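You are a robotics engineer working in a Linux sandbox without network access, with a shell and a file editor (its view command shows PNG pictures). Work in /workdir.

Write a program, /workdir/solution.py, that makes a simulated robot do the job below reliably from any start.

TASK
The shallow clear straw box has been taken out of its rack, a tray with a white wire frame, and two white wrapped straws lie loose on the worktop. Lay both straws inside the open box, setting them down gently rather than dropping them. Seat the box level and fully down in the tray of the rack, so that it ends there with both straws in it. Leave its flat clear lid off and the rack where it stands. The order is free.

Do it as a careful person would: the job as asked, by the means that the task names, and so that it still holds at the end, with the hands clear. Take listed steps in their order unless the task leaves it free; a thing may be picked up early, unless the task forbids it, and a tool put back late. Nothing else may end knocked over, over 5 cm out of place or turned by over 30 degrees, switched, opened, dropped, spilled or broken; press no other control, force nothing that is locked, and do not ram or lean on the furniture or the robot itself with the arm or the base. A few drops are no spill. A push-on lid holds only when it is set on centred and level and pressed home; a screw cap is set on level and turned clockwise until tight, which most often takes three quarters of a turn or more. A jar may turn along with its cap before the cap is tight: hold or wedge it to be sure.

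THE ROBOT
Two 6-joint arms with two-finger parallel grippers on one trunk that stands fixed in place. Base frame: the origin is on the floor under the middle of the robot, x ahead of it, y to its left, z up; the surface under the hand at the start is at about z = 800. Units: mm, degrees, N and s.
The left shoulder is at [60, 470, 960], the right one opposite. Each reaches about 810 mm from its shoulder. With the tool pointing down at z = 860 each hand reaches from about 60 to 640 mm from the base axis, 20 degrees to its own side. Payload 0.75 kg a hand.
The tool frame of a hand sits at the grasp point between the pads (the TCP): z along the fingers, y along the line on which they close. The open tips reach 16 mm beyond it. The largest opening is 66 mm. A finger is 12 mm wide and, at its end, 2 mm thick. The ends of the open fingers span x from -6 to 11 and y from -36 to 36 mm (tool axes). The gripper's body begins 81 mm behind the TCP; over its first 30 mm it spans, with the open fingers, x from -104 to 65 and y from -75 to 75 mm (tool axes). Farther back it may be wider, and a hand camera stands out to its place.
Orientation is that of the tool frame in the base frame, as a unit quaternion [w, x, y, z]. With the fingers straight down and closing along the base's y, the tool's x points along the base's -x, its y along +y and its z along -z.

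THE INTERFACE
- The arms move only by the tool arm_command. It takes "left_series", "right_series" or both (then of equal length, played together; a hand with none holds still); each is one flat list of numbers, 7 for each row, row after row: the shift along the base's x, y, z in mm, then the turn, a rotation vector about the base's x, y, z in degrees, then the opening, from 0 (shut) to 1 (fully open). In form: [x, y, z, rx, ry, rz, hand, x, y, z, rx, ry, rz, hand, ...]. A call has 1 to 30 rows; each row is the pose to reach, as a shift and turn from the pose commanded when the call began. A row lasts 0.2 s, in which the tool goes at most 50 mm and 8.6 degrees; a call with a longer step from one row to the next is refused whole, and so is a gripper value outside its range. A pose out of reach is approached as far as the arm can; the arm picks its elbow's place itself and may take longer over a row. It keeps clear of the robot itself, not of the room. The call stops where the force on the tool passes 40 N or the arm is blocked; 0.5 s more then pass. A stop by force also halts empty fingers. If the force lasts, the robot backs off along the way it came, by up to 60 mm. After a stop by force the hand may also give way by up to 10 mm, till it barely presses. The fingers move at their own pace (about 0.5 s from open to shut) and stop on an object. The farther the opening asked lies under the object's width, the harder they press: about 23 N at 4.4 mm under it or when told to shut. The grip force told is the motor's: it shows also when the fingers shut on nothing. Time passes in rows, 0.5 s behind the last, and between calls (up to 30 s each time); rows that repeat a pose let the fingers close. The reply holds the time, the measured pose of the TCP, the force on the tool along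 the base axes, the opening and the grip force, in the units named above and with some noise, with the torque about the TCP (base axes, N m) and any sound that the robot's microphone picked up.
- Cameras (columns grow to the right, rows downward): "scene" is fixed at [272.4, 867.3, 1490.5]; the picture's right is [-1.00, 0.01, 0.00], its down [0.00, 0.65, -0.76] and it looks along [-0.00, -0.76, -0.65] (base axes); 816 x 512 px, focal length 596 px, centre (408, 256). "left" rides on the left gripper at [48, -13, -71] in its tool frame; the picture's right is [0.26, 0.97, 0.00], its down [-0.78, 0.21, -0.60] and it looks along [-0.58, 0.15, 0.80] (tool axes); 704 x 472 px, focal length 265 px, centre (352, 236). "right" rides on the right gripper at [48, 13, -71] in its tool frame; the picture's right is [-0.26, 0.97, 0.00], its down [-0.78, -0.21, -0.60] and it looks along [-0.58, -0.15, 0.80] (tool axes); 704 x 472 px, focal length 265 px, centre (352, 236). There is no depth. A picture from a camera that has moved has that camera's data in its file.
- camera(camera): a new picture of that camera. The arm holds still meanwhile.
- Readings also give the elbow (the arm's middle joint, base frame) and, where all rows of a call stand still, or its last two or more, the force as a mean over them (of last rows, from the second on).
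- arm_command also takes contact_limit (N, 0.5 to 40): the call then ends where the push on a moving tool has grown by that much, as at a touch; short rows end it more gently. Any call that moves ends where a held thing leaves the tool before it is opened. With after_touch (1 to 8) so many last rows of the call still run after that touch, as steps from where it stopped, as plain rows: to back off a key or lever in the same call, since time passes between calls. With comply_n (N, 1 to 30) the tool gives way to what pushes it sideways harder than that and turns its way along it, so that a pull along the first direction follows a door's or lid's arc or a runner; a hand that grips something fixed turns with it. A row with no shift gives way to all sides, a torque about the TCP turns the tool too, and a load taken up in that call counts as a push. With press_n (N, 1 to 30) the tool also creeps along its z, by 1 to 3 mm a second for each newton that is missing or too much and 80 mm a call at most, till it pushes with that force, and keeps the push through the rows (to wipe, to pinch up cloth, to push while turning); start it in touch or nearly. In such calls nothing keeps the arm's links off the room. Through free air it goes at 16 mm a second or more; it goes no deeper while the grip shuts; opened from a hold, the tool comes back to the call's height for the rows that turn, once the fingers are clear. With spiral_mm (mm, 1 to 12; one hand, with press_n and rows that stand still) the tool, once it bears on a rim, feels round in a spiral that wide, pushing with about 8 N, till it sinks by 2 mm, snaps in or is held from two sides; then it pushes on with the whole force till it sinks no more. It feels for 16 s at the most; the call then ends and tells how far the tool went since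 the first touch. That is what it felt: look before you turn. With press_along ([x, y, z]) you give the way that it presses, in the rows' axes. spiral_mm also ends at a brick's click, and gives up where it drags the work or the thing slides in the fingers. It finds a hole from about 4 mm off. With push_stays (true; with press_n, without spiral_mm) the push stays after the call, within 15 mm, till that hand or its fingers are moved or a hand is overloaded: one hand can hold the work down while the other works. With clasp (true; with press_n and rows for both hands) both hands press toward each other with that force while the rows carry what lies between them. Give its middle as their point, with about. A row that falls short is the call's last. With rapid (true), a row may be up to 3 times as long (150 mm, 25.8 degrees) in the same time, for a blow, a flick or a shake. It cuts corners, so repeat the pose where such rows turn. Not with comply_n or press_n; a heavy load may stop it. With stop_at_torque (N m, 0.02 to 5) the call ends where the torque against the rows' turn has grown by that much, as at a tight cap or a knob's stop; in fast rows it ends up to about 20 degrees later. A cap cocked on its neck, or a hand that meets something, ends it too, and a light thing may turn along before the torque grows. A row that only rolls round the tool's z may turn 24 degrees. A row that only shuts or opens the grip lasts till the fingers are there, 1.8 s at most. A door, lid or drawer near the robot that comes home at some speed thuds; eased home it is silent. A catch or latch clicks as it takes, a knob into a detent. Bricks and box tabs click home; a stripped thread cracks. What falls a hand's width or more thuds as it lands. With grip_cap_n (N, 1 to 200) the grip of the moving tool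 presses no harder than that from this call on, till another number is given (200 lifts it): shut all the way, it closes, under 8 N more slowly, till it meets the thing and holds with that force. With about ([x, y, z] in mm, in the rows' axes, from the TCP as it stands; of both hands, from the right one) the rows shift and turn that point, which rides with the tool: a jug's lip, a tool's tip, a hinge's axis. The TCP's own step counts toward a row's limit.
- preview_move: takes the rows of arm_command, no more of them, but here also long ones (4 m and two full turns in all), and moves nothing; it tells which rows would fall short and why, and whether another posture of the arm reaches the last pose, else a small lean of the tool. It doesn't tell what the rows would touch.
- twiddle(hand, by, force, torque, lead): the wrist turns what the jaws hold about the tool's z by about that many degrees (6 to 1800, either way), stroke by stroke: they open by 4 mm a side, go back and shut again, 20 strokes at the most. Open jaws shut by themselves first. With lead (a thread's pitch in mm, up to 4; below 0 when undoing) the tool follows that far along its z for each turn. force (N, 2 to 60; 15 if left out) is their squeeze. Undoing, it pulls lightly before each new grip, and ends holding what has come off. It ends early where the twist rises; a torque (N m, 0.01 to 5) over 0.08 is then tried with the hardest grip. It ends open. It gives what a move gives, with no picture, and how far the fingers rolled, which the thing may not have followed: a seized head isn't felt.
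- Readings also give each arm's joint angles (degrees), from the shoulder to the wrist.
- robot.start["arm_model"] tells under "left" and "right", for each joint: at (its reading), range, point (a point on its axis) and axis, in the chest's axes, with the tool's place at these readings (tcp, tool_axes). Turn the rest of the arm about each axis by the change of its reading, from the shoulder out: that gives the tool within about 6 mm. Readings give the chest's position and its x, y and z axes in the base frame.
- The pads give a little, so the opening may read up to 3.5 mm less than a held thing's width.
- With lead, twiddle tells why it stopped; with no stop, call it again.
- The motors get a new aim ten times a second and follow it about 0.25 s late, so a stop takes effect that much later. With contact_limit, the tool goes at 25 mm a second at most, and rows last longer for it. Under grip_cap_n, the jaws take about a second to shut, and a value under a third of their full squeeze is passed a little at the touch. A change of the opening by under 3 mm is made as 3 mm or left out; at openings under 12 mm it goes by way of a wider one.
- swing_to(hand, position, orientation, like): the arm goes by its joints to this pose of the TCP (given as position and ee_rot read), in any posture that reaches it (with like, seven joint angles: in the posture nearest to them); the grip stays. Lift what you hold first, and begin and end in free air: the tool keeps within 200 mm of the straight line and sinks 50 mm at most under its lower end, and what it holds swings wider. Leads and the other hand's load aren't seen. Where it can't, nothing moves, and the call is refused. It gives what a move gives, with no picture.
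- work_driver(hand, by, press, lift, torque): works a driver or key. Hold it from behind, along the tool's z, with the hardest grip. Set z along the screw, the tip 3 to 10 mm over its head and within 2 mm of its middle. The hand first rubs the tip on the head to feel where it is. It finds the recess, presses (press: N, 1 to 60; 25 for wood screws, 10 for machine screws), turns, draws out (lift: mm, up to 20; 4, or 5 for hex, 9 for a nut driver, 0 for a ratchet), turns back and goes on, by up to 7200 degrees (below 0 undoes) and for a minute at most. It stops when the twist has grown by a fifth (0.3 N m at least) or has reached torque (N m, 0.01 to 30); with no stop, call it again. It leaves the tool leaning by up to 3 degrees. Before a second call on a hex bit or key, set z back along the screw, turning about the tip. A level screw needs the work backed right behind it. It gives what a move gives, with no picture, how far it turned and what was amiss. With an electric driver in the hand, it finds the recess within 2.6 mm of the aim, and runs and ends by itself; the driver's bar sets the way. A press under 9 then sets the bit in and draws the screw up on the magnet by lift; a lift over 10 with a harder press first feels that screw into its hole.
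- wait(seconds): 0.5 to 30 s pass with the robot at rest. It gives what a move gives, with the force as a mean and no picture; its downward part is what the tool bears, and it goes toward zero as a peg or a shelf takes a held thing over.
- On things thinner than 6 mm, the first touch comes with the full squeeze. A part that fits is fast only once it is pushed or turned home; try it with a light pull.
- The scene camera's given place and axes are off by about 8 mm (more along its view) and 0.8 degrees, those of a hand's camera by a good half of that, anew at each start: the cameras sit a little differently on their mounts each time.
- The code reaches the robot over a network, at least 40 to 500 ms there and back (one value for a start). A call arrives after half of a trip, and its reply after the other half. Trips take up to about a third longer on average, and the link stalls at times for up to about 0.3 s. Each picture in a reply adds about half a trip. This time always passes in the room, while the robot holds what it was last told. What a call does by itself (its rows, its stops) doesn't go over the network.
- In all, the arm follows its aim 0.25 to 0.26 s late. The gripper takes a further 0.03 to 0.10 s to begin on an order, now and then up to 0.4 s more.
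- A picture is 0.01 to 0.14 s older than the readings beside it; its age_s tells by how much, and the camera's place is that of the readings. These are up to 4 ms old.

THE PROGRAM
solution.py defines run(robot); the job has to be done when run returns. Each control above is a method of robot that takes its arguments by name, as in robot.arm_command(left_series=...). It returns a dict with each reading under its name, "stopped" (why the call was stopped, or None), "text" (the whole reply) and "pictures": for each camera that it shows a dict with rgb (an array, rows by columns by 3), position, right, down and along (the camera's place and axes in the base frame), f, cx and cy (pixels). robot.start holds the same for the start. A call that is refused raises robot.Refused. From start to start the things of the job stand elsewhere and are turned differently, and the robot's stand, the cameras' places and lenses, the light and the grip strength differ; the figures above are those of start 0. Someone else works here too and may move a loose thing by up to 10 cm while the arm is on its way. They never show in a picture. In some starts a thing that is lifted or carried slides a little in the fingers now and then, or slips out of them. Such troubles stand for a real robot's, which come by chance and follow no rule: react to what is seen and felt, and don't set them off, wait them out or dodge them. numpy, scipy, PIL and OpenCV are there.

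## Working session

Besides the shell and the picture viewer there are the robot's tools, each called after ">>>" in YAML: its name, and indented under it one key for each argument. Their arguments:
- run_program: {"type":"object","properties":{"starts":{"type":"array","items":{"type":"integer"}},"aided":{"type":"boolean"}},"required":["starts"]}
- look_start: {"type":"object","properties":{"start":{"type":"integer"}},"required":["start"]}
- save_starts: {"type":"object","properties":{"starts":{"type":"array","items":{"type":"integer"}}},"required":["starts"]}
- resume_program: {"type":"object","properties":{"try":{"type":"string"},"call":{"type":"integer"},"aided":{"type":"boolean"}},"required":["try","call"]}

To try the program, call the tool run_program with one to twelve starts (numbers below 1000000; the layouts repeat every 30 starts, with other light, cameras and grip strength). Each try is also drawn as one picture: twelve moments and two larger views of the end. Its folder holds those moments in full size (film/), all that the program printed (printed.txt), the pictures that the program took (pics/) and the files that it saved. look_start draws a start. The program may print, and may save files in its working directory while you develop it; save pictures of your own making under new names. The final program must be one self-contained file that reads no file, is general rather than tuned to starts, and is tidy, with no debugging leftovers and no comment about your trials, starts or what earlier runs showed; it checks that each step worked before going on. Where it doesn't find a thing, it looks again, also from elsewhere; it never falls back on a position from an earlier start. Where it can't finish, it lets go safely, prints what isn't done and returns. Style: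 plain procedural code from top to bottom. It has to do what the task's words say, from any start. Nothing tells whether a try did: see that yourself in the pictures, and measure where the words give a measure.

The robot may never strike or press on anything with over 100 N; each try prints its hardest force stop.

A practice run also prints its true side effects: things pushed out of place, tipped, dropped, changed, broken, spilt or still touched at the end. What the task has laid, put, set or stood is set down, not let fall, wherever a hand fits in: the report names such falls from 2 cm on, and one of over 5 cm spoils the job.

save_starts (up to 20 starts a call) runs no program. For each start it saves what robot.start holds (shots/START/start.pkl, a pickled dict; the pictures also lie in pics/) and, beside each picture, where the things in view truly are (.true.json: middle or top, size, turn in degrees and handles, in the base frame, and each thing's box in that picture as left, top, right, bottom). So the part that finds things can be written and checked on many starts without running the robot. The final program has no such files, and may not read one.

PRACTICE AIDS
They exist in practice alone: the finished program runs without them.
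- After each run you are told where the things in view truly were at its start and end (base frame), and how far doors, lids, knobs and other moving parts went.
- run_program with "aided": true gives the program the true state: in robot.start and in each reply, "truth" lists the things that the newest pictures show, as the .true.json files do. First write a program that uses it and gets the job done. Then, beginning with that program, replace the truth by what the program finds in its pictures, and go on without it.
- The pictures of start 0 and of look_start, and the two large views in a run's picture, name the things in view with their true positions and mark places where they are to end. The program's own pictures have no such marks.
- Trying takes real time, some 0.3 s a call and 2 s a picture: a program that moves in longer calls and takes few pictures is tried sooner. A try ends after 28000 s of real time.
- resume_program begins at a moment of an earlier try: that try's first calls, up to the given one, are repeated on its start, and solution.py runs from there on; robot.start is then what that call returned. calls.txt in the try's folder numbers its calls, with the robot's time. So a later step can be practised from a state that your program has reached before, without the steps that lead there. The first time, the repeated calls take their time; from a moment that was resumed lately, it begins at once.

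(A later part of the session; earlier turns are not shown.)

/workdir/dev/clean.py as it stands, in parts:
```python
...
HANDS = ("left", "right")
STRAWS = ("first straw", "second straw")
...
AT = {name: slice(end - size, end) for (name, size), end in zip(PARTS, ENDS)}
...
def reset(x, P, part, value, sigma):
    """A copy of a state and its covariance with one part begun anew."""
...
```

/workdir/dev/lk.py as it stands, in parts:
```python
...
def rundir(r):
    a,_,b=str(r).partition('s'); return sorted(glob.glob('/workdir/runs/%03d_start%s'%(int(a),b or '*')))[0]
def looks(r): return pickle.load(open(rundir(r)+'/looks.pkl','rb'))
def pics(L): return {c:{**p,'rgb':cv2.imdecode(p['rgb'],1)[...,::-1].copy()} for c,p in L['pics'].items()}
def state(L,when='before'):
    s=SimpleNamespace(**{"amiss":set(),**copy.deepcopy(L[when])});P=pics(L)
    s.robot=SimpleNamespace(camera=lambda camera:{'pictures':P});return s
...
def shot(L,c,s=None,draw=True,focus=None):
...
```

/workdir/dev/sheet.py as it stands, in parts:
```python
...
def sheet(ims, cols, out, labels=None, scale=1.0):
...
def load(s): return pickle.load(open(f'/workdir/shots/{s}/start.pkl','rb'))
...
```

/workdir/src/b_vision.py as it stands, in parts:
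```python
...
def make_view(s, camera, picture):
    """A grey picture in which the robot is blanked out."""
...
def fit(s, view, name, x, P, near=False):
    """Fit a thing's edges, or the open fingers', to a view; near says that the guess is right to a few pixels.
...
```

>>> run_program:
  starts: [1,2,3,6,8,22]
  aided: true

```text
start 1: the program ran to its end; ended at 543 s after 278 calls; force stops 0; side effects: none; picture: runs/064_start1/film.png
truly, at the start (base frame, mm): wrapped straw middle [376.0, 146.0, 803.0], turned 175.0 degrees; clear straw box middle [435.0, -68.0, 820.0], turned 91.0 degrees; wrapped straw middle [439.0, 173.0, 803.0], turned 17.0 degrees; cup rack top [425.0, -230.0, 804.0], turned -96.0 degrees; cup rack middle [447.0, -232.0, 904.0], turned -96.0 degrees; bottle cap middle [671.0, 299.0, 954.0], turned -20.0 degrees; sesame oil bottle middle [616.0, 341.0, 870.0], turned -30.0 degrees; vinegar bottle middle [671.0, 299.0, 880.0], turned -20.0 degrees; bottle cap middle [663.0, 356.0, 930.0], turned -50.0 degrees; chilli oil bottle middle [663.0, 356.0, 877.0], turned -50.0 degrees; bottle cap middle [731.0, 313.0, 981.0], turned 2.0 degrees
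truly, at the end (base frame, mm): wrapped straw middle [426.0, -220.0, 811.0], turned -115.0 degrees; clear straw box middle [425.0, -235.0, 824.0], turned 84.0 degrees; wrapped straw middle [422.0, -243.0, 811.0], turned -116.0 degrees; cup rack top [425.0, -230.0, 804.0], turned -96.0 degrees; cup rack middle [447.0, -232.0, 904.0], turned -96.0 degrees; glove box middle [450.0, 550.0, 821.0], turned -90.0 degrees; straw box lid middle [330.0, -650.0, 802.0], turned -90.0 degrees; top left unit drawer middle [349.0, 455.0, 689.0], slid to 0.0 (shut 0.0, open 273.0); bottle cap middle [616.0, 341.0, 917.0], turned -30.0 degrees
truly, parts that move: turntable tray turns from 0 (shut) to 360 (open) degrees: -0 at the start, -0 to -0 on the way, -0 at the end; strainer bail turns from 0 (shut) to 180 (open) degrees: -0 at the start, -0 to -0 on the way, -0 at the end; top left unit drawer slides from 0 (shut) to 273 (open) mm: 0 at the start, 0 to 0 on the way, 0 at the end; left sink cupboard door turns from 0 (shut) to 108 (open) degrees: 0 at the start, 0 to 0 on the way, 0 at the end; right sink cupboard door turns from 0 (shut) to 108 (open) degrees: 0 at the start, 0 to 0 on the way, 0 at the end
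Setback: the fingers have missed the second straw
Both straws lie in the box, and the box is seated.

start 2: the program ran to its end; ended at 380 s after 179 calls; force stops 0; side effects: none; picture: runs/064_start2/film.png
truly, at the start (base frame, mm): wrapped straw middle [290.0, 150.0, 803.0], turned 101.0 degrees; clear straw box middle [400.0, 40.0, 820.0], turned -90.0 degrees; wrapped straw middle [342.0, 316.0, 803.0], turned -27.0 degrees; cup rack top [341.0, -212.0, 804.0], turned -172.0 degrees; cup rack middle [344.0, -234.0, 904.0], turned -172.0 degrees; bottle cap middle [616.0, 441.0, 917.0], turned -30.0 degrees; bottle cap middle [671.0, 399.0, 954.0], turned -20.0 degrees
truly, at the end (base frame, mm): wrapped straw middle [324.0, -215.0, 811.0], turned 28.0 degrees; clear straw box middle [337.0, -214.0, 824.0], turned -172.0 degrees; wrapped straw middle [351.0, -212.0, 811.0], turned -152.0 degrees; cup rack top [341.0, -212.0, 804.0], turned -172.0 degrees; cup rack middle [344.0, -234.0, 904.0], turned -172.0 degrees; straw box lid middle [330.0, -550.0, 802.0], turned -90.0 degrees; bottle cap middle [616.0, 441.0, 917.0], turned -30.0 degrees; glove box middle [450.0, 650.0, 821.0], turned -90.0 degrees
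truly, parts that move: top left unit drawer slides from 0 (shut) to 273 (open) mm: 0 at the start, 0 to 0 on the way, 0 at the end; turntable tray turns from 0 (shut) to 360 (open) degrees: -0 at the start, -0 to -0 on the way, -0 at the end; left sink cupboard door turns from 0 (shut) to 108 (open) degrees: 0 at the start, 0 to 0 on the way, 0 at the end; right sink cupboard door turns from 0 (shut) to 108 (open) degrees: 0 at the start, 0 to 0 on the way, 0 at the end
Both straws lie in the box, and the box is seated.

start 3: the program ran to its end; ended at 436 s after 232 calls; force stops 0; side effects: none; picture: runs/064_start3/film.png
truly, at the start (base frame, mm): wrapped straw middle [420.0, 160.0, 803.0], turned 71.0 degrees; clear straw box middle [400.0, 40.0, 820.0], turned -90.0 degrees; wrapped straw middle [332.0, 272.0, 803.0], turned 120.0 degrees; cup rack top [400.0, -134.0, 804.0], turned -104.0 degrees; cup rack middle [421.0, -139.0, 904.0], turned -104.0 degrees; bottle cap middle [616.0, 441.0, 917.0], turned -30.0 degrees; bottle cap middle [671.0, 399.0, 954.0], turned -20.0 degrees; sesame oil bottle middle [616.0, 441.0, 870.0], turned -30.0 degrees; bottle cap middle [663.0, 456.0, 930.0], turned -50.0 degrees; vinegar bottle middle [671.0, 399.0, 880.0], turned -20.0 degrees; bottle cap middle [731.0, 413.0, 981.0], turned 2.0 degrees; chilli oil bottle middle [663.0, 456.0, 877.0], turned -50.0 degrees; bottle cap middle [711.0, 481.0, 1035.0], turned -10.0 degrees; oyster sauce bottle middle [731.0, 413.0, 897.0], turned 2.0 degrees; soy sauce bottle middle [711.0, 481.0, 930.0], turned -10.0 degrees; turntable tray middle [691.0, 478.0, 820.0], turned to -0.0 degrees (shut 0.0, open 360.0)
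truly, at the end (base frame, mm): wrapped straw middle [400.0, -125.0, 811.0], turned 57.0 degrees; clear straw box middle [399.0, -137.0, 824.0], turned -103.0 degrees; wrapped straw middle [394.0, -149.0, 811.0], turned 57.0 degrees; cup rack top [400.0, -134.0, 804.0], turned -104.0 degrees; straw box lid middle [330.0, -550.0, 802.0], turned -90.0 degrees; cup rack middle [421.0, -139.0, 904.0], turned -104.0 degrees; bottle cap middle [616.0, 441.0, 917.0], turned -30.0 degrees; glove box middle [450.0, 650.0, 821.0], turned -90.0 degrees
truly, parts that move: turntable tray turns from 0 (shut) to 360 (open) degrees: -0 at the start, -0 to -0 on the way, -0 at the end; left sink cupboard door turns from 0 (shut) to 108 (open) degrees: 0 at the start, 0 to 0 on the way, 0 at the end; top left unit drawer slides from 0 (shut) to 273 (open) mm: 0 at the start, 0 to 0 on the way, 0 at the end; right sink cupboard door turns from 0 (shut) to 108 (open) degrees: 0 at the start, 0 to 0 on the way, 0 at the end
Both straws lie in the box, and the box is seated.

start 6: the program ran to its end; ended at 488 s after 269 calls; force stops 0; side effects: none; picture: runs/064_start6/film.png
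truly, at the start (base frame, mm): wrapped straw middle [458.0, 175.0, 803.0], turned 87.0 degrees; clear straw box middle [359.0, 39.0, 820.0], turned 80.0 degrees; wrapped straw middle [472.0, 308.0, 803.0], turned -18.0 degrees; cup rack top [470.0, -150.0, 804.0], turned 90.0 degrees; cup rack middle [448.0, -150.0, 904.0], turned 90.0 degrees
truly, at the end (base frame, mm): wrapped straw middle [469.0, -132.0, 811.0], turned -72.0 degrees; clear straw box middle [469.0, -148.0, 824.0], turned -92.0 degrees; wrapped straw middle [468.0, -163.0, 811.0], turned 109.0 degrees; cup rack top [470.0, -150.0, 804.0], turned 90.0 degrees; straw box lid middle [380.0, -550.0, 802.0], turned -90.0 degrees; cup rack middle [448.0, -150.0, 904.0], turned 90.0 degrees
truly, parts that move: turntable tray turns from 0 (shut) to 360 (open) degrees: -0 at the start, -0 to -0 on the way, -0 at the end; left sink cupboard door turns from 0 (shut) to 108 (open) degrees: 0 at the start, 0 to 0 on the way, 0 at the end
Setback: the second straw does not get over its place
Both straws lie in the box, and the box is seated.

start 8: the program ran to its end; ended at 366 s after 191 calls; force stops 0; side effects: none; picture: runs/064_start8/film.png
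truly, at the start (base frame, mm): wrapped straw middle [496.0, 260.0, 803.0], turned -105.0 degrees; clear straw box middle [380.0, 102.0, 820.0], turned 17.0 degrees; wrapped straw middle [379.0, 298.0, 803.0], turned 5.0 degrees; cup rack top [470.0, -100.0, 804.0], turned 90.0 degrees; cup rack middle [448.0, -100.0, 904.0], turned 90.0 degrees; bottle cap middle [666.0, 491.0, 917.0], turned -30.0 degrees
truly, at the end (base frame, mm): wrapped straw middle [467.0, -113.0, 811.0], turned 110.0 degrees; clear straw box middle [470.0, -98.0, 824.0], turned -90.0 degrees; wrapped straw middle [470.0, -84.0, 811.0], turned -70.0 degrees; cup rack top [470.0, -100.0, 804.0], turned 90.0 degrees; straw box lid middle [380.0, -500.0, 802.0], turned -90.0 degrees; cup rack middle [448.0, -101.0, 904.0], turned 90.0 degrees
truly, parts that move: turntable tray turns from 0 (shut) to 360 (open) degrees: -0 at the start, -0 to -0 on the way, -0 at the end; left sink cupboard door turns from 0 (shut) to 108 (open) degrees: 0 at the start, 0 to 0 on the way, 0 at the end
Both straws lie in the box, and the box is seated.

start 22: the program ran to its end; ended at 506 s after 269 calls; force stops 0; side effects: none; picture: runs/064_start22/film.png
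truly, at the start (base frame, mm): wrapped straw middle [390.0, 150.0, 803.0], turned -90.0 degrees; clear straw box middle [447.0, 41.0, 820.0], turned 77.0 degrees; wrapped straw middle [415.0, 228.0, 803.0], turned 130.0 degrees; cup rack top [311.0, -147.0, 804.0], turned -92.0 degrees; cup rack middle [333.0, -148.0, 904.0], turned -92.0 degrees; bottle cap middle [616.0, 441.0, 917.0], turned -30.0 degrees; bottle cap middle [671.0, 399.0, 954.0], turned -20.0 degrees
truly, at the end (base frame, mm): wrapped straw middle [302.0, -134.0, 811.0], turned -69.0 degrees; clear straw box middle [311.0, -153.0, 824.0], turned 87.0 degrees; wrapped straw middle [297.0, -158.0, 811.0], turned 117.0 degrees; cup rack top [311.0, -147.0, 804.0], turned -92.0 degrees; straw box lid middle [330.0, -550.0, 802.0], turned -90.0 degrees; cup rack middle [333.0, -148.0, 904.0], turned -92.0 degrees; bottle cap middle [616.0, 441.0, 917.0], turned -30.0 degrees; glove box middle [450.0, 650.0, 821.0], turned -90.0 degrees; sesame oil bottle middle [616.0, 441.0, 870.0], turned -30.0 degrees
truly, parts that move: left sink cupboard door turns from 0 (shut) to 108 (open) degrees: 0 at the start, 0 to 0 on the way, 0 at the end; turntable tray turns from 0 (shut) to 360 (open) degrees: -0 at the start, -0 to -0 on the way, -0 at the end; strainer bail turns from 0 (shut) to 180 (open) degrees: -0 at the start, -0 to -0 on the way, -0 at the end; top left unit drawer slides from 0 (shut) to 273 (open) mm: 0 at the start, 0 to 0 on the way, 0 at the end; right sink cupboard door turns from 0 (shut) to 108 (open) degrees: 0 at the start, 0 to 0 on the way, 0 at the end
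Setback: the second straw is no longer where it was
Both straws lie in the box, and the box is seated.
```

```bash
cd /workdir && for d in runs/064*; do echo "== $d"; grep imprint $d/trace.txt | sed -E 's/.*imprint [0-9]+ ([0-9.]+) \[ *[-0-9.]+ +[-0-9.]+ +([-0-9.]+).*\(\[[^,]*,[^,]*, ([0-9.]+)\], ([0-9]+)\).*/\1(\2,\3,\4)/' | tr '\n' ' '; echo; done; awk '/LOOK 8 /,/LOOK 17 /' runs/064_start6/trace.txt | grep -vE "^     (rack|first)" | cut -c1-170 | head -70
```

```text
== runs/064_start1
9.00(799.9,820.0,0) 0.55(832.,850.0,1) 0.46(833.8,852.0,1) 0.46(833.8,852.0,1) 0.20(801.3,820.0,0) 0.83(835.1,853.0,1) 0.47(840.9,859.0,1) 0.46(842.9,861.0,1) 0.47(841.1,859.0,1) 0.50(842.8,860.0,1) 0.49(842.4,860.0,1) 0.49(843.5,861.0,1) 0.48(841.7,859.0,1) 0.49(844.1,862.0,0) 0.49(843.4,861.0,1) 0.50(843.3,861.0,1) 0.49(846.,864.0,0) 0.51(844.1,862.0,1) 0.51(846.2,864.0,1) 0.42(842.2,857.0,1) 0.43(843.2,858.0,1) 0.41(841.9,856.0,1) 0.35(840.,855.0,1) 0.36(839.1,854.0,1) 0.32(838.4,853.0,0) 0.33(838.4,853.0,0) 
== runs/064_start2
9.00(799.6,820.0,0) 0.82(834.4,855.0,0) 0.37(832.8,854.0,0) 0.32(835.9,856.0,0) 0.29(835.7,856.0,0) 0.32(835.5,856.0,0) 0.28(834.8,855.0,0) 0.25(834.,854.0,0) 0.23(834.6,855.0,0) 0.25(834.5,855.0,0) 0.25(833.7,854.0,0) 0.23(835.7,856.0,0) 0.23(838.2,858.0,0) 0.32(840.4,860.0,0) 0.32(840.4,861.0,0) 
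== runs/064_start22
#145 imprint 0 9.00 [448.5  44.3 799.2  77.1  -0.5  -0.2] [] #147 imprint 1 0.85 [447.6  45.5 827.9  77.   -0.6   0.2] [] 0.74(827.,847.0,1) 0.20(836.2,850.0,0) 0.20(836.2,850.0,0) 0.03(799.4,820.0,0) 0.76(829.7,850.0,1) 0.13(833.,853.0,1) 0.13(835.6,855.0,1) 0.17(840.6,859.0,1) 0.18(843.,862.0,1) 0.16(843.8,862.0,1) 0.12(844.1,862.0,1) 0.13(844.,862.0,1) 0.15(846.6,864.0,1) 0.11(845.6,863.0,1) 0.12(846.3,864.0,1) 0.13(842.4,860.0,1) 0.15(842.2,860.0,1) 0.14(842.,860.0,1) 0.13(839.2,858.0,1) 0.05(840.8,860.0,1) 0.01(841.4,860.0,1) 0.00(839.6,859.0,1) 0.00(839.6,859.0,1) 0.03(837.7,859.0,3) 0.18(841.1,859.0,0) 
== runs/064_start3
9.00(799.7,820.0,0) 0.73(826.7,846.0,2) 0.58(835.1,856.0,1) 0.58(835.1,856.0,1) 0.01(799.6,820.0,0) 0.88(831.4,852.0,0) 0.57(856.3,876.0,0) 0.57(857.6,878.0,0) 0.49(860.8,881.0,0) 0.45(860.9,881.0,0) 0.51(864.,883.0,0) 0.46(862.7,882.0,0) 0.40(866.9,886.0,0) 0.45(866.6,886.0,0) 0.49(861.6,880.0,0) 0.50(852.6,872.0,0) 0.48(842.7,861.0,1) 0.50(841.1,860.0,1) 0.48(839.1,858.0,1) 0.44(840.2,859.0,1) 0.41(839.,858.0,1) 0.42(838.7,858.0,1) 0.42(838.7,858.0,1) 
== runs/064_start6
9.00(799.8,820.0,0) 0.74(831.2,851.0,1) 0.45(830.9,851.0,1) 0.40(830.8,850.0,1) 0.38(829.,849.0,1) 0.39(831.8,852.0,1) 0.42(832.6,852.0,1) 0.44(837.2,857.0,1) 0.48(835.3,855.0,1) 0.47(837.,856.0,1) 0.51(837.3,857.0,1) 0.52(832.,852.0,1) 0.52(831.3,851.0,1) 0.50(833.2,853.0,1) 0.48(832.2,852.0,1) 0.46(837.7,858.0,1) 0.48(836.8,857.0,1) 0.48(836.8,857.0,1) 
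== runs/064_start8
9.00(799.9,820.0,0) 0.75(830.2,849.0,1) 0.65(826.4,846.0,1) 0.50(830.6,850.0,1) 0.45(833.5,853.0,1) 0.45(835.6,855.0,1) 0.45(835.1,854.0,1) 0.48(838.1,857.0,1) 0.52(838.2,858.0,1) 0.51(836.8,857.0,1) 0.54(834.3,853.0,2) 0.57(838.2,856.0,2) 0.59(837.2,856.0,2) 0.59(837.2,856.0,2) 0.58(838.4,858.0,1) 
#94 LOOK 8 ['scene', 'left', 'right'] hunt ['box'] 4.0s
     box    slr [361.4  40.9 799.6  80.4   0.2  -0. ]  t79/0.5 | t238/0.8 [227 56 28] ERR [ 2.4  2.  -0.4  0.4  0. ]
     second --- [357.9  26.1 851.5 100.6   0.3   0. ] left t0/0.6 ERR [ 1.9  2.1  0.5 -0.4  1. ]
#95 move r [263.  -79.1 981.6  69.2 -32.5  -0.5] err [ 1.  -1.  -0.1 -0.1  0.1 -0.1] F [-0.1, 0.1, -1.2] op 65.9 0.1 t 181.4
#98 LOOK 9 ['scene', 'left', 'right'] hunt [] 2.0s
     box    slr [361.4  40.9 799.6  80.5   0.2  -0. ]  t85/0.5 | t235/0.8 ERR [ 2.4  2.  -0.4  0.5  0. ]
     second --- [358.2  25.7 851.8 100.7   0.3  -0.1] left t-6/0.6 ERR [ 2.2  2.7 -0.2 -0.3  1. ]
#99 move r [259.  -81.4 984.7  69.1 -32.5  -0.6] err [ 0.4 -0.6 -3.3 -0.1  0.4  0. ] F [-2.2, -2.3, -5.6] op 65.9 0.0 t 186.2
#102 LOOK 10 ['scene', 'left', 'right'] hunt [] 1.9s
     box    slr [361.5  40.9 799.6  80.5   0.2  -0.1]  t86/0.5 | t236/0.8 ERR [ 2.5  2.  -0.4  0.5  0. ]
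     second --- [358.1  25.6 852.  100.6   0.3  -0.1] left t-13/0.7 ERR [ 2.1  2.6 -0.  -0.4  1. ]
#103 move l [361.9  27.6 865.9  10.5  -0.4  -0.3] err [-1.5 -0.5 -1.   0.2 -0.2 -0. ] F [9.0, -14.0, 1.3] op 11.1 2.3 t 190.8
#104 move r [261.3 -83.8 984.7  69.  -32.1  -0.6] err [ 1.6 -0.9 -0.9  0.2  0.1 -0.2] F [1.2, 0.2, -1.8] op 65.9 0.1 t 192.7
#107 LOOK 11 ['scene', 'left', 'right'] hunt [] 1.9s
     box    slr [361.4  40.7 799.6  80.6   0.2  -0. ]  t81/0.5 | t221/0.7 ERR [ 2.4  1.8 -0.4  0.6  0. ]
     second --- [357.5  26.5 848.9 100.8   0.3  -0.2] left t-18/0.6 ERR [ 1.5  2.5 -0.1 -0.2  1. ]
#108 move r [256.3 -74.9 979.8  69.1 -32.   -0.9] err [ 0.2  0.7  0.8 -0.  -0.2 -0. ] F [-0.6, -0.8, -1.4] op 65.9 0.1 t 197.4
#111 LOOK 12 ['scene', 'left', 'right'] hunt [] 1.9s
     box    slr [361.5  40.7 799.6  80.5   0.3  -0. ]  t85/0.5 | t232/0.7 ERR [ 2.5  1.8 -0.4  0.5  0. ]
     second --- [357.4  26.9 849.  100.8   0.3  -0.2] left t4/0.6 ERR [ 1.4  2.9  0.  -0.2  1. ]
#112 move r [256.9 -75.1 979.7  69.2 -32.1  -1.1] err [-1.  -0.4 -0.2  0.2  0.2  0.1] F [-1.5, -1.5, -4.9] op 65.9 0.0 t 202.2
#115 LOOK 13 ['scene', 'left', 'right'] hunt [] 2.0s
     box    slr [361.5  40.8 799.6  80.4   0.3  -0. ]  t79/0.5 | t225/0.7 ERR [ 2.5  1.9 -0.4  0.4  0. ]
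     second --- [357.5  27.  849.3 100.9   0.3  -0.3] left t-18/0.7 ERR [ 1.5  2.   0.3 -0.1  1. ]
#116 move l [463.2 176.6 836.4  -3.4  -0.6   0.5] err [ 0.5  0.7 -2.3 -0.4  0.1 -0.1] F [13.3, -9.1, 0.1] op 11.1 2.2 t 209.6
#135 touch l [463.7 177.3 816.4  -3.9  -0.5   0.4] None z [16.1 14.1 13.6 12.9 11.3 10.2  9.8  8.3  7.3  5.7  5.3  3.9  3.6  2.3  1.3  0.7 -0.2 -0.5 -0.6] Fz [ 2.4  3.1  
#136 fingers l 19.6 -> 19.2 0.1 [464.2 177.  815.9  -3.7  -0.3   0.4]
#137 move l [464.2 177.  880.   -3.7  -0.3   0.4] err [-0.1  0.2  1.2 -0.2 -0.2 -0.1] F [5.6, -3.7, 0.5] op 19.2 0.1 t 230.7
#138 move l [ 230.  400. 1090.  -55.  -15.    0.] err [ 0.1 -0.7 -0.9 -0.3  0.1  0. ] F [2.1, -3.4, -3.2] op 19.2 0.1 t 236.0
#139 fingers l 66.0 -> 65.5 0.0 [ 229.8  399.6 1089.3  -55.3  -14.8   -0. ]
#140 move r [ 230. -400. 1090.   55.  -15.    0.] err [ 0.  -0.1  1.5 -0.4 -0.  -0.4] F [2.2, -2.6, 1.8] op 65.9 0.0 t 242.2
#143 LOOK 14 ['scene', 'left', 'right'] hunt ['rack', 'box', 'first straw', 'second straw'] 11.4s
     box    slr [360.9  40.6 799.7  80.3   0.3   0. ]  t152/1.0 | t296/1.0 [281 36 17] ERR [ 1.9  1.7 -0.3  0.3  0. ]
     second slr [461.9 177.1 799.9  86.3  -0.1  -0.3]  t39/1.0 | t120/1.0 [113] ERR [ 2.8  2.1 -0.1 -0.7  0. ]
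CHOOSE second straw ('1.9', 'left', array([  0. ,  -3. ,  15.7, -90. ,  -0. ,   0. ]), array([358.5,  26.9, 803.8, 100.3,   0.3,   0.1])) 1.0s
#144 move l [456.6 165.9 947.9 -22.9   9.4   0. ] err [-0.   1.9  3.   0.1 -0.  -0. ] F [-12.1, 11.0, -6.4] op 65.5 0.1 t 260.7
#146 LOOK 15 ['scene', 'left'] hunt ['second straw'] 2.0s
     box    sl- [361.1  40.6 799.7  80.3   0.3   0. ]  t23/0.1 | t65/0.5 ERR [ 2.1  1.7 -0.3  0.3  0. ]
     second sl- [462.  177.  799.9  86.3  -0.1  -0.2]  t22/0.5 | t71/1.0 [58 47] ERR [ 3.   2.  -0.1 -0.7  0. ]
#147 move l [464.9 176.8 860.6  -3.7  -0.2   0.1] err [ 0.8  0.4  1.7  0.3 -0.1  0.1] F [-3.7, 3.1, -1.1] op 65.5 0.0 t 265.9
#149 LOOK 16 ['scene', 'left'] hunt ['second straw'] 1.9s
     box    s-- [360.9  40.6 799.7  80.3   0.3   0. ]  t58/0.5 | t61/0.5 ERR [ 1.9  1.7 -0.3  0.3  0. ]
     second sl- [461.9 176.9 799.9  86.3  -0.1  -0.2]  t10/0.1 | t37/0.6 [25 23] ERR [ 2.9  1.9 -0.1 -0.7  0. ]
#150 fingers l 0 -> 0.0 14.9 [466.1 176.7 862.9  -3.5  -0.5   0.2]
#151 fingers l 30 -> 30.0 0.0 [466.  176.6 862.9  -3.5  -0.5   0.2]
#152 move l [464.8 176.7 842.6  -3.7  -0.2   0.1] err [ 0.4  0.1 -0.9  0.1 -0.1  0. ] F [-4.8, 5.6, -3.5] op 30.0 0.0 t 274.2
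#153 move l [464.8 176.7 826.8  -3.7  -0.2   0.1] err [-0.3 -0.2  0.3  0.1  0.2  0.2] F [1.8, -0.2, -1.8] op 30.0 0.0 t 276.5
#164 touch l [464.8 176.7 815.6  -3.7  -0.2   0.1] None z [ 9.3  8.6  6.4  5.7  4.   2.1  1.8  0.9 -0.2 -0.3  0.8] Fz [ 2.9  5.   4.8  5.6  5.6  4.4  5.7  5.7  7.1  9.6 -
#165 move l [465.4 176.1 817.6  -3.6  -0.4  -0.1] err [ 1.1 -0.8  0.3 -0.  -0.1 -0.1] F [10.7, -9.8, 0.2] op 30.0 0.1 t 288.1
#166 fingers l 13 -> 12.9 0.0 [466.6 175.3 817.6  -3.6  -0.6  -0.2]
   jaws [9.5, 11.6] 11.1 2.2 1.5s
#167 pinch 11.60 -> 11.1 2.2 [466.4 175.2 817.7  -3.6  -0.5  -0.2]
#168 move l [466.4 175.3 837.7  -3.6  -0.5  -0.2] err [ 0.7 -0.4 -0.6 -0.1 -0.2 -0. ] F [3.1, -2.7, -3.1] op 11.1 2.1 t 293.4
#169 move l [363.1  27.7 867.5  10.3  -0.2  -0.6] err [-1.9 -0.3 -1.  -0.2  0.2  0.2] F [-8.9, 13.0, -2.2] op 11.1 2.6 t 297.9
#170 move r [ 250.  -148.1 1022.9   79.5  -32.9    0. ] err [-0.4 -0.2 -1.5  0.1  0.  -0.3] F [0.2, 2.8, 0.0] op 65.9 0.1 t 302.0
#173 LOOK 17 ['scene', 'left', 'right'] hunt ['box'] 4.2s
```

```bash
cd /workdir && grep -B22 -A8 "have missed" runs/064_start1/trace.txt | grep -vE "^     (rack|first|box)" | cut -c1-200 | head -40
```

```text
(no output)
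```

```bash
cd /workdir && export OMP_NUM_THREADS=1 OPENBLAS_NUM_THREADS=1 && python - <<'E'
import sys; sys.path.insert(0,'/workdir/dev')
from lk import *
ims=[];lab=[]
for r,ks in (('64s22',(5,7,19,21,25)),('64s2',(0,7,11)),('64s1',(4,))):
    I=pickle.load(open(rundir(r)+'/imprints.pkl','rb'))
    for k in ks:
        ims.append(cv2.imdecode(I[k]['pic']['rgb'],1)[...,::-1].copy());lab.append('%s %d'%(r,k))
L=looks('64s6')[10]
for c in ('scene','left','right'): ims.append(shot(L,c,focus='second straw'));lab.append('64s6 10 '+c)
sheet(ims,3,'/workdir/dev/v.png',lab,.75)
E
```

```text
(no output)
```

View /workdir/dev/v.png

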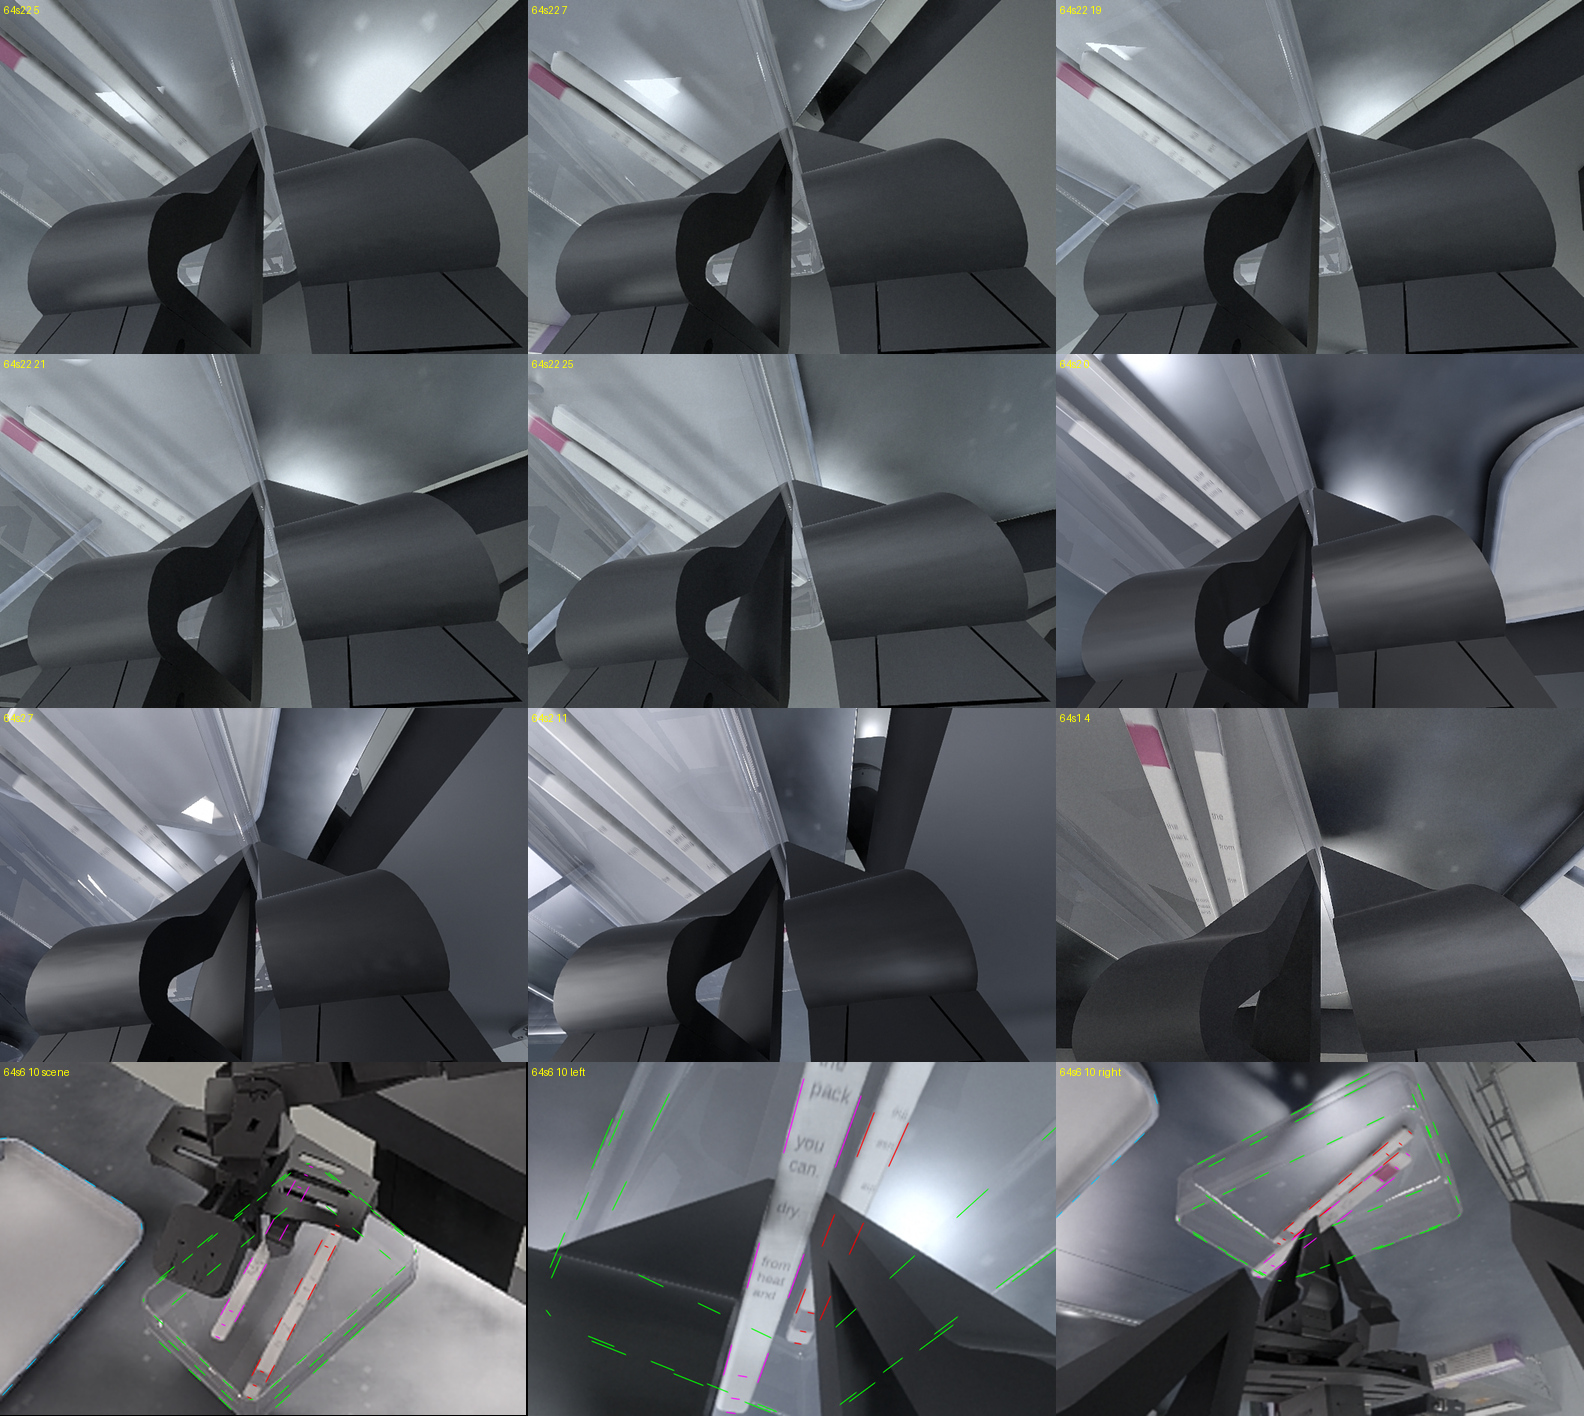

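```bash
cd /workdir && export OMP_NUM_THREADS=1 OPENBLAS_NUM_THREADS=1 && python - <<'E'
import sys; sys.path.insert(0,'/workdir/dev')
import lk
from lk import *
g=lk.gaps_in_white;last=[0]
def gw(v,T):
    last[0]=g(v,T);return 0
lk.gaps_in_white=gw
for r in ('64s6','64s1','64s2','64s3','64s8','64s22','61s0','61s4','61s5','61s7','61s20'):
    for i,L in enumerate(looks(r)):
        for n in STRAWS:
            if L['before']['held'].get(n) in HANDS:
                s=state(L,'after');b=state(L);s.x[AT[n]]=b.x[AT[n]];s.x,s.P=reset(s.x,s.P,n,b.x[AT[n]],np.sqrt(np.diag(b.P[AT[n],AT[n]])));P=pics(L);o=[]
                for c in L['cameras']:
                    last[0]=-1;f=fit(s,make_view(s,c,P[c]),n,s.x,s.P);o.append('%s %3d/%.1f g%d'%(c[0],f.score,f.share,last[0]))
                print(r,i,n[0],s.held[n][0],' | '.join(o))
E
```

```text
64s6 3 f l s  14/0.4 g0 | l   3/0.1 g2 | r   6/0.5 g0
64s6 8 s l s   3/0.1 g0 | l   1/0.1 g0 | r  -1/0.6 g0
64s6 9 s l s   2/0.1 g0 | l  -3/0.1 g0 | r  -1/0.6 g2
64s6 10 s l s  -2/0.2 g1 | l  -1/0.2 g0 | r   4/0.6 g0
64s6 11 s l s   1/0.1 g0 | l   5/0.2 g0 | r   0/0.6 g0
64s6 12 s l s   1/0.2 g1 | l   0/0.1 g0 | r   7/0.6 g2
64s6 13 s l s   1/0.2 g1 | l  -2/0.1 g0 | r   9/0.7 g2
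64s6 17 s l s   2/0.1 g0 | l   0/0.4 g1 | r  14/0.4 g1
64s1 3 f l s  14/0.4 g0 | l  10/0.4 g2 | r   9/0.5 g1
64s1 11 s l s   7/0.2 g0 | l  -5/0.2 g1 | r  17/0.4 g1
64s2 3 f l s  22/0.7 g0 | l   4/0.4 g2 | r   7/0.4 g0
64s2 8 s l s  14/0.6 g1 | l   1/0.4 g1 | r   9/0.4 g1
64s3 3 f l s  10/0.4 g0 | l  -7/0.3 g0 | r  12/0.6 g1
64s3 4 f l s   9/0.4 g0 | l  -6/0.4 g1 | r  18/0.7 g1
64s3 9 s l s  10/0.4 g0 | l  -4/0.3 g0 | r  15/0.6 g1
64s8 3 f l s  15/0.4 g1 | l   7/0.3 g1 | r  14/0.4 g0
64s8 8 s l s  19/0.5 g0 | l   2/0.3 g1 | r  18/0.7 g0
64s8 9 s l s  12/0.3 g0 | l   0/0.3 g1 | r  14/0.7 g0
64s22 3 f l s  23/0.5 g0 | l   6/0.3 g2 | r  24/0.6 g0
64s22 11 s l s   8/0.4 g0 | l   7/0.2 g0 | r  17/0.8 g0
61s0 6 f l s  16/0.4 g0 | l   2/0.3 g1 | r  20/0.7 g0
61s0 11 s l s  10/0.4 g0 | l   8/0.3 g1 | r  19/0.6 g1
61s4 3 f l s   8/0.4 g0 | l   4/0.3 g0 | r  13/0.4 g1
61s4 8 s l s   3/0.4 g0 | l   5/0.3 g1 | r  20/0.7 g0
61s5 3 f l s  11/0.4 g0 | l   2/0.4 g2 | r   4/0.4 g0
61s5 8 s l s   8/0.4 g0 | l   0/0.2 g2 | r   9/0.4 g0
61s7 3 f l s  10/0.4 g0 | l   4/0.3 g1 | r   4/0.4 g0
61s7 8 s l s   7/0.4 g0 | l   7/0.3 g3 | r   5/0.6 g1
61s7 9 s l s   5/0.4 g0 | l  10/0.3 g3 | r   8/0.4 g1
61s20 3 f l s  -3/0.4 g0 | l  -6/0.4 g1 | r   4/0.7 g2
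61s20 4 f l s  -5/0.4 g0 | l  -6/0.5 g1 | r   5/0.7 g2
61s20 5 f l s  -4/0.4 g0 | l  -2/0.4 g1 | r   4/0.7 g2
61s20 10 s l s   7/0.4 g0 | l   8/0.4 g1 | r  10/0.6 g1
61s20 17 f l s   9/0.4 g0 | l   3/0.4 g1 | r  16/0.5 g0
```

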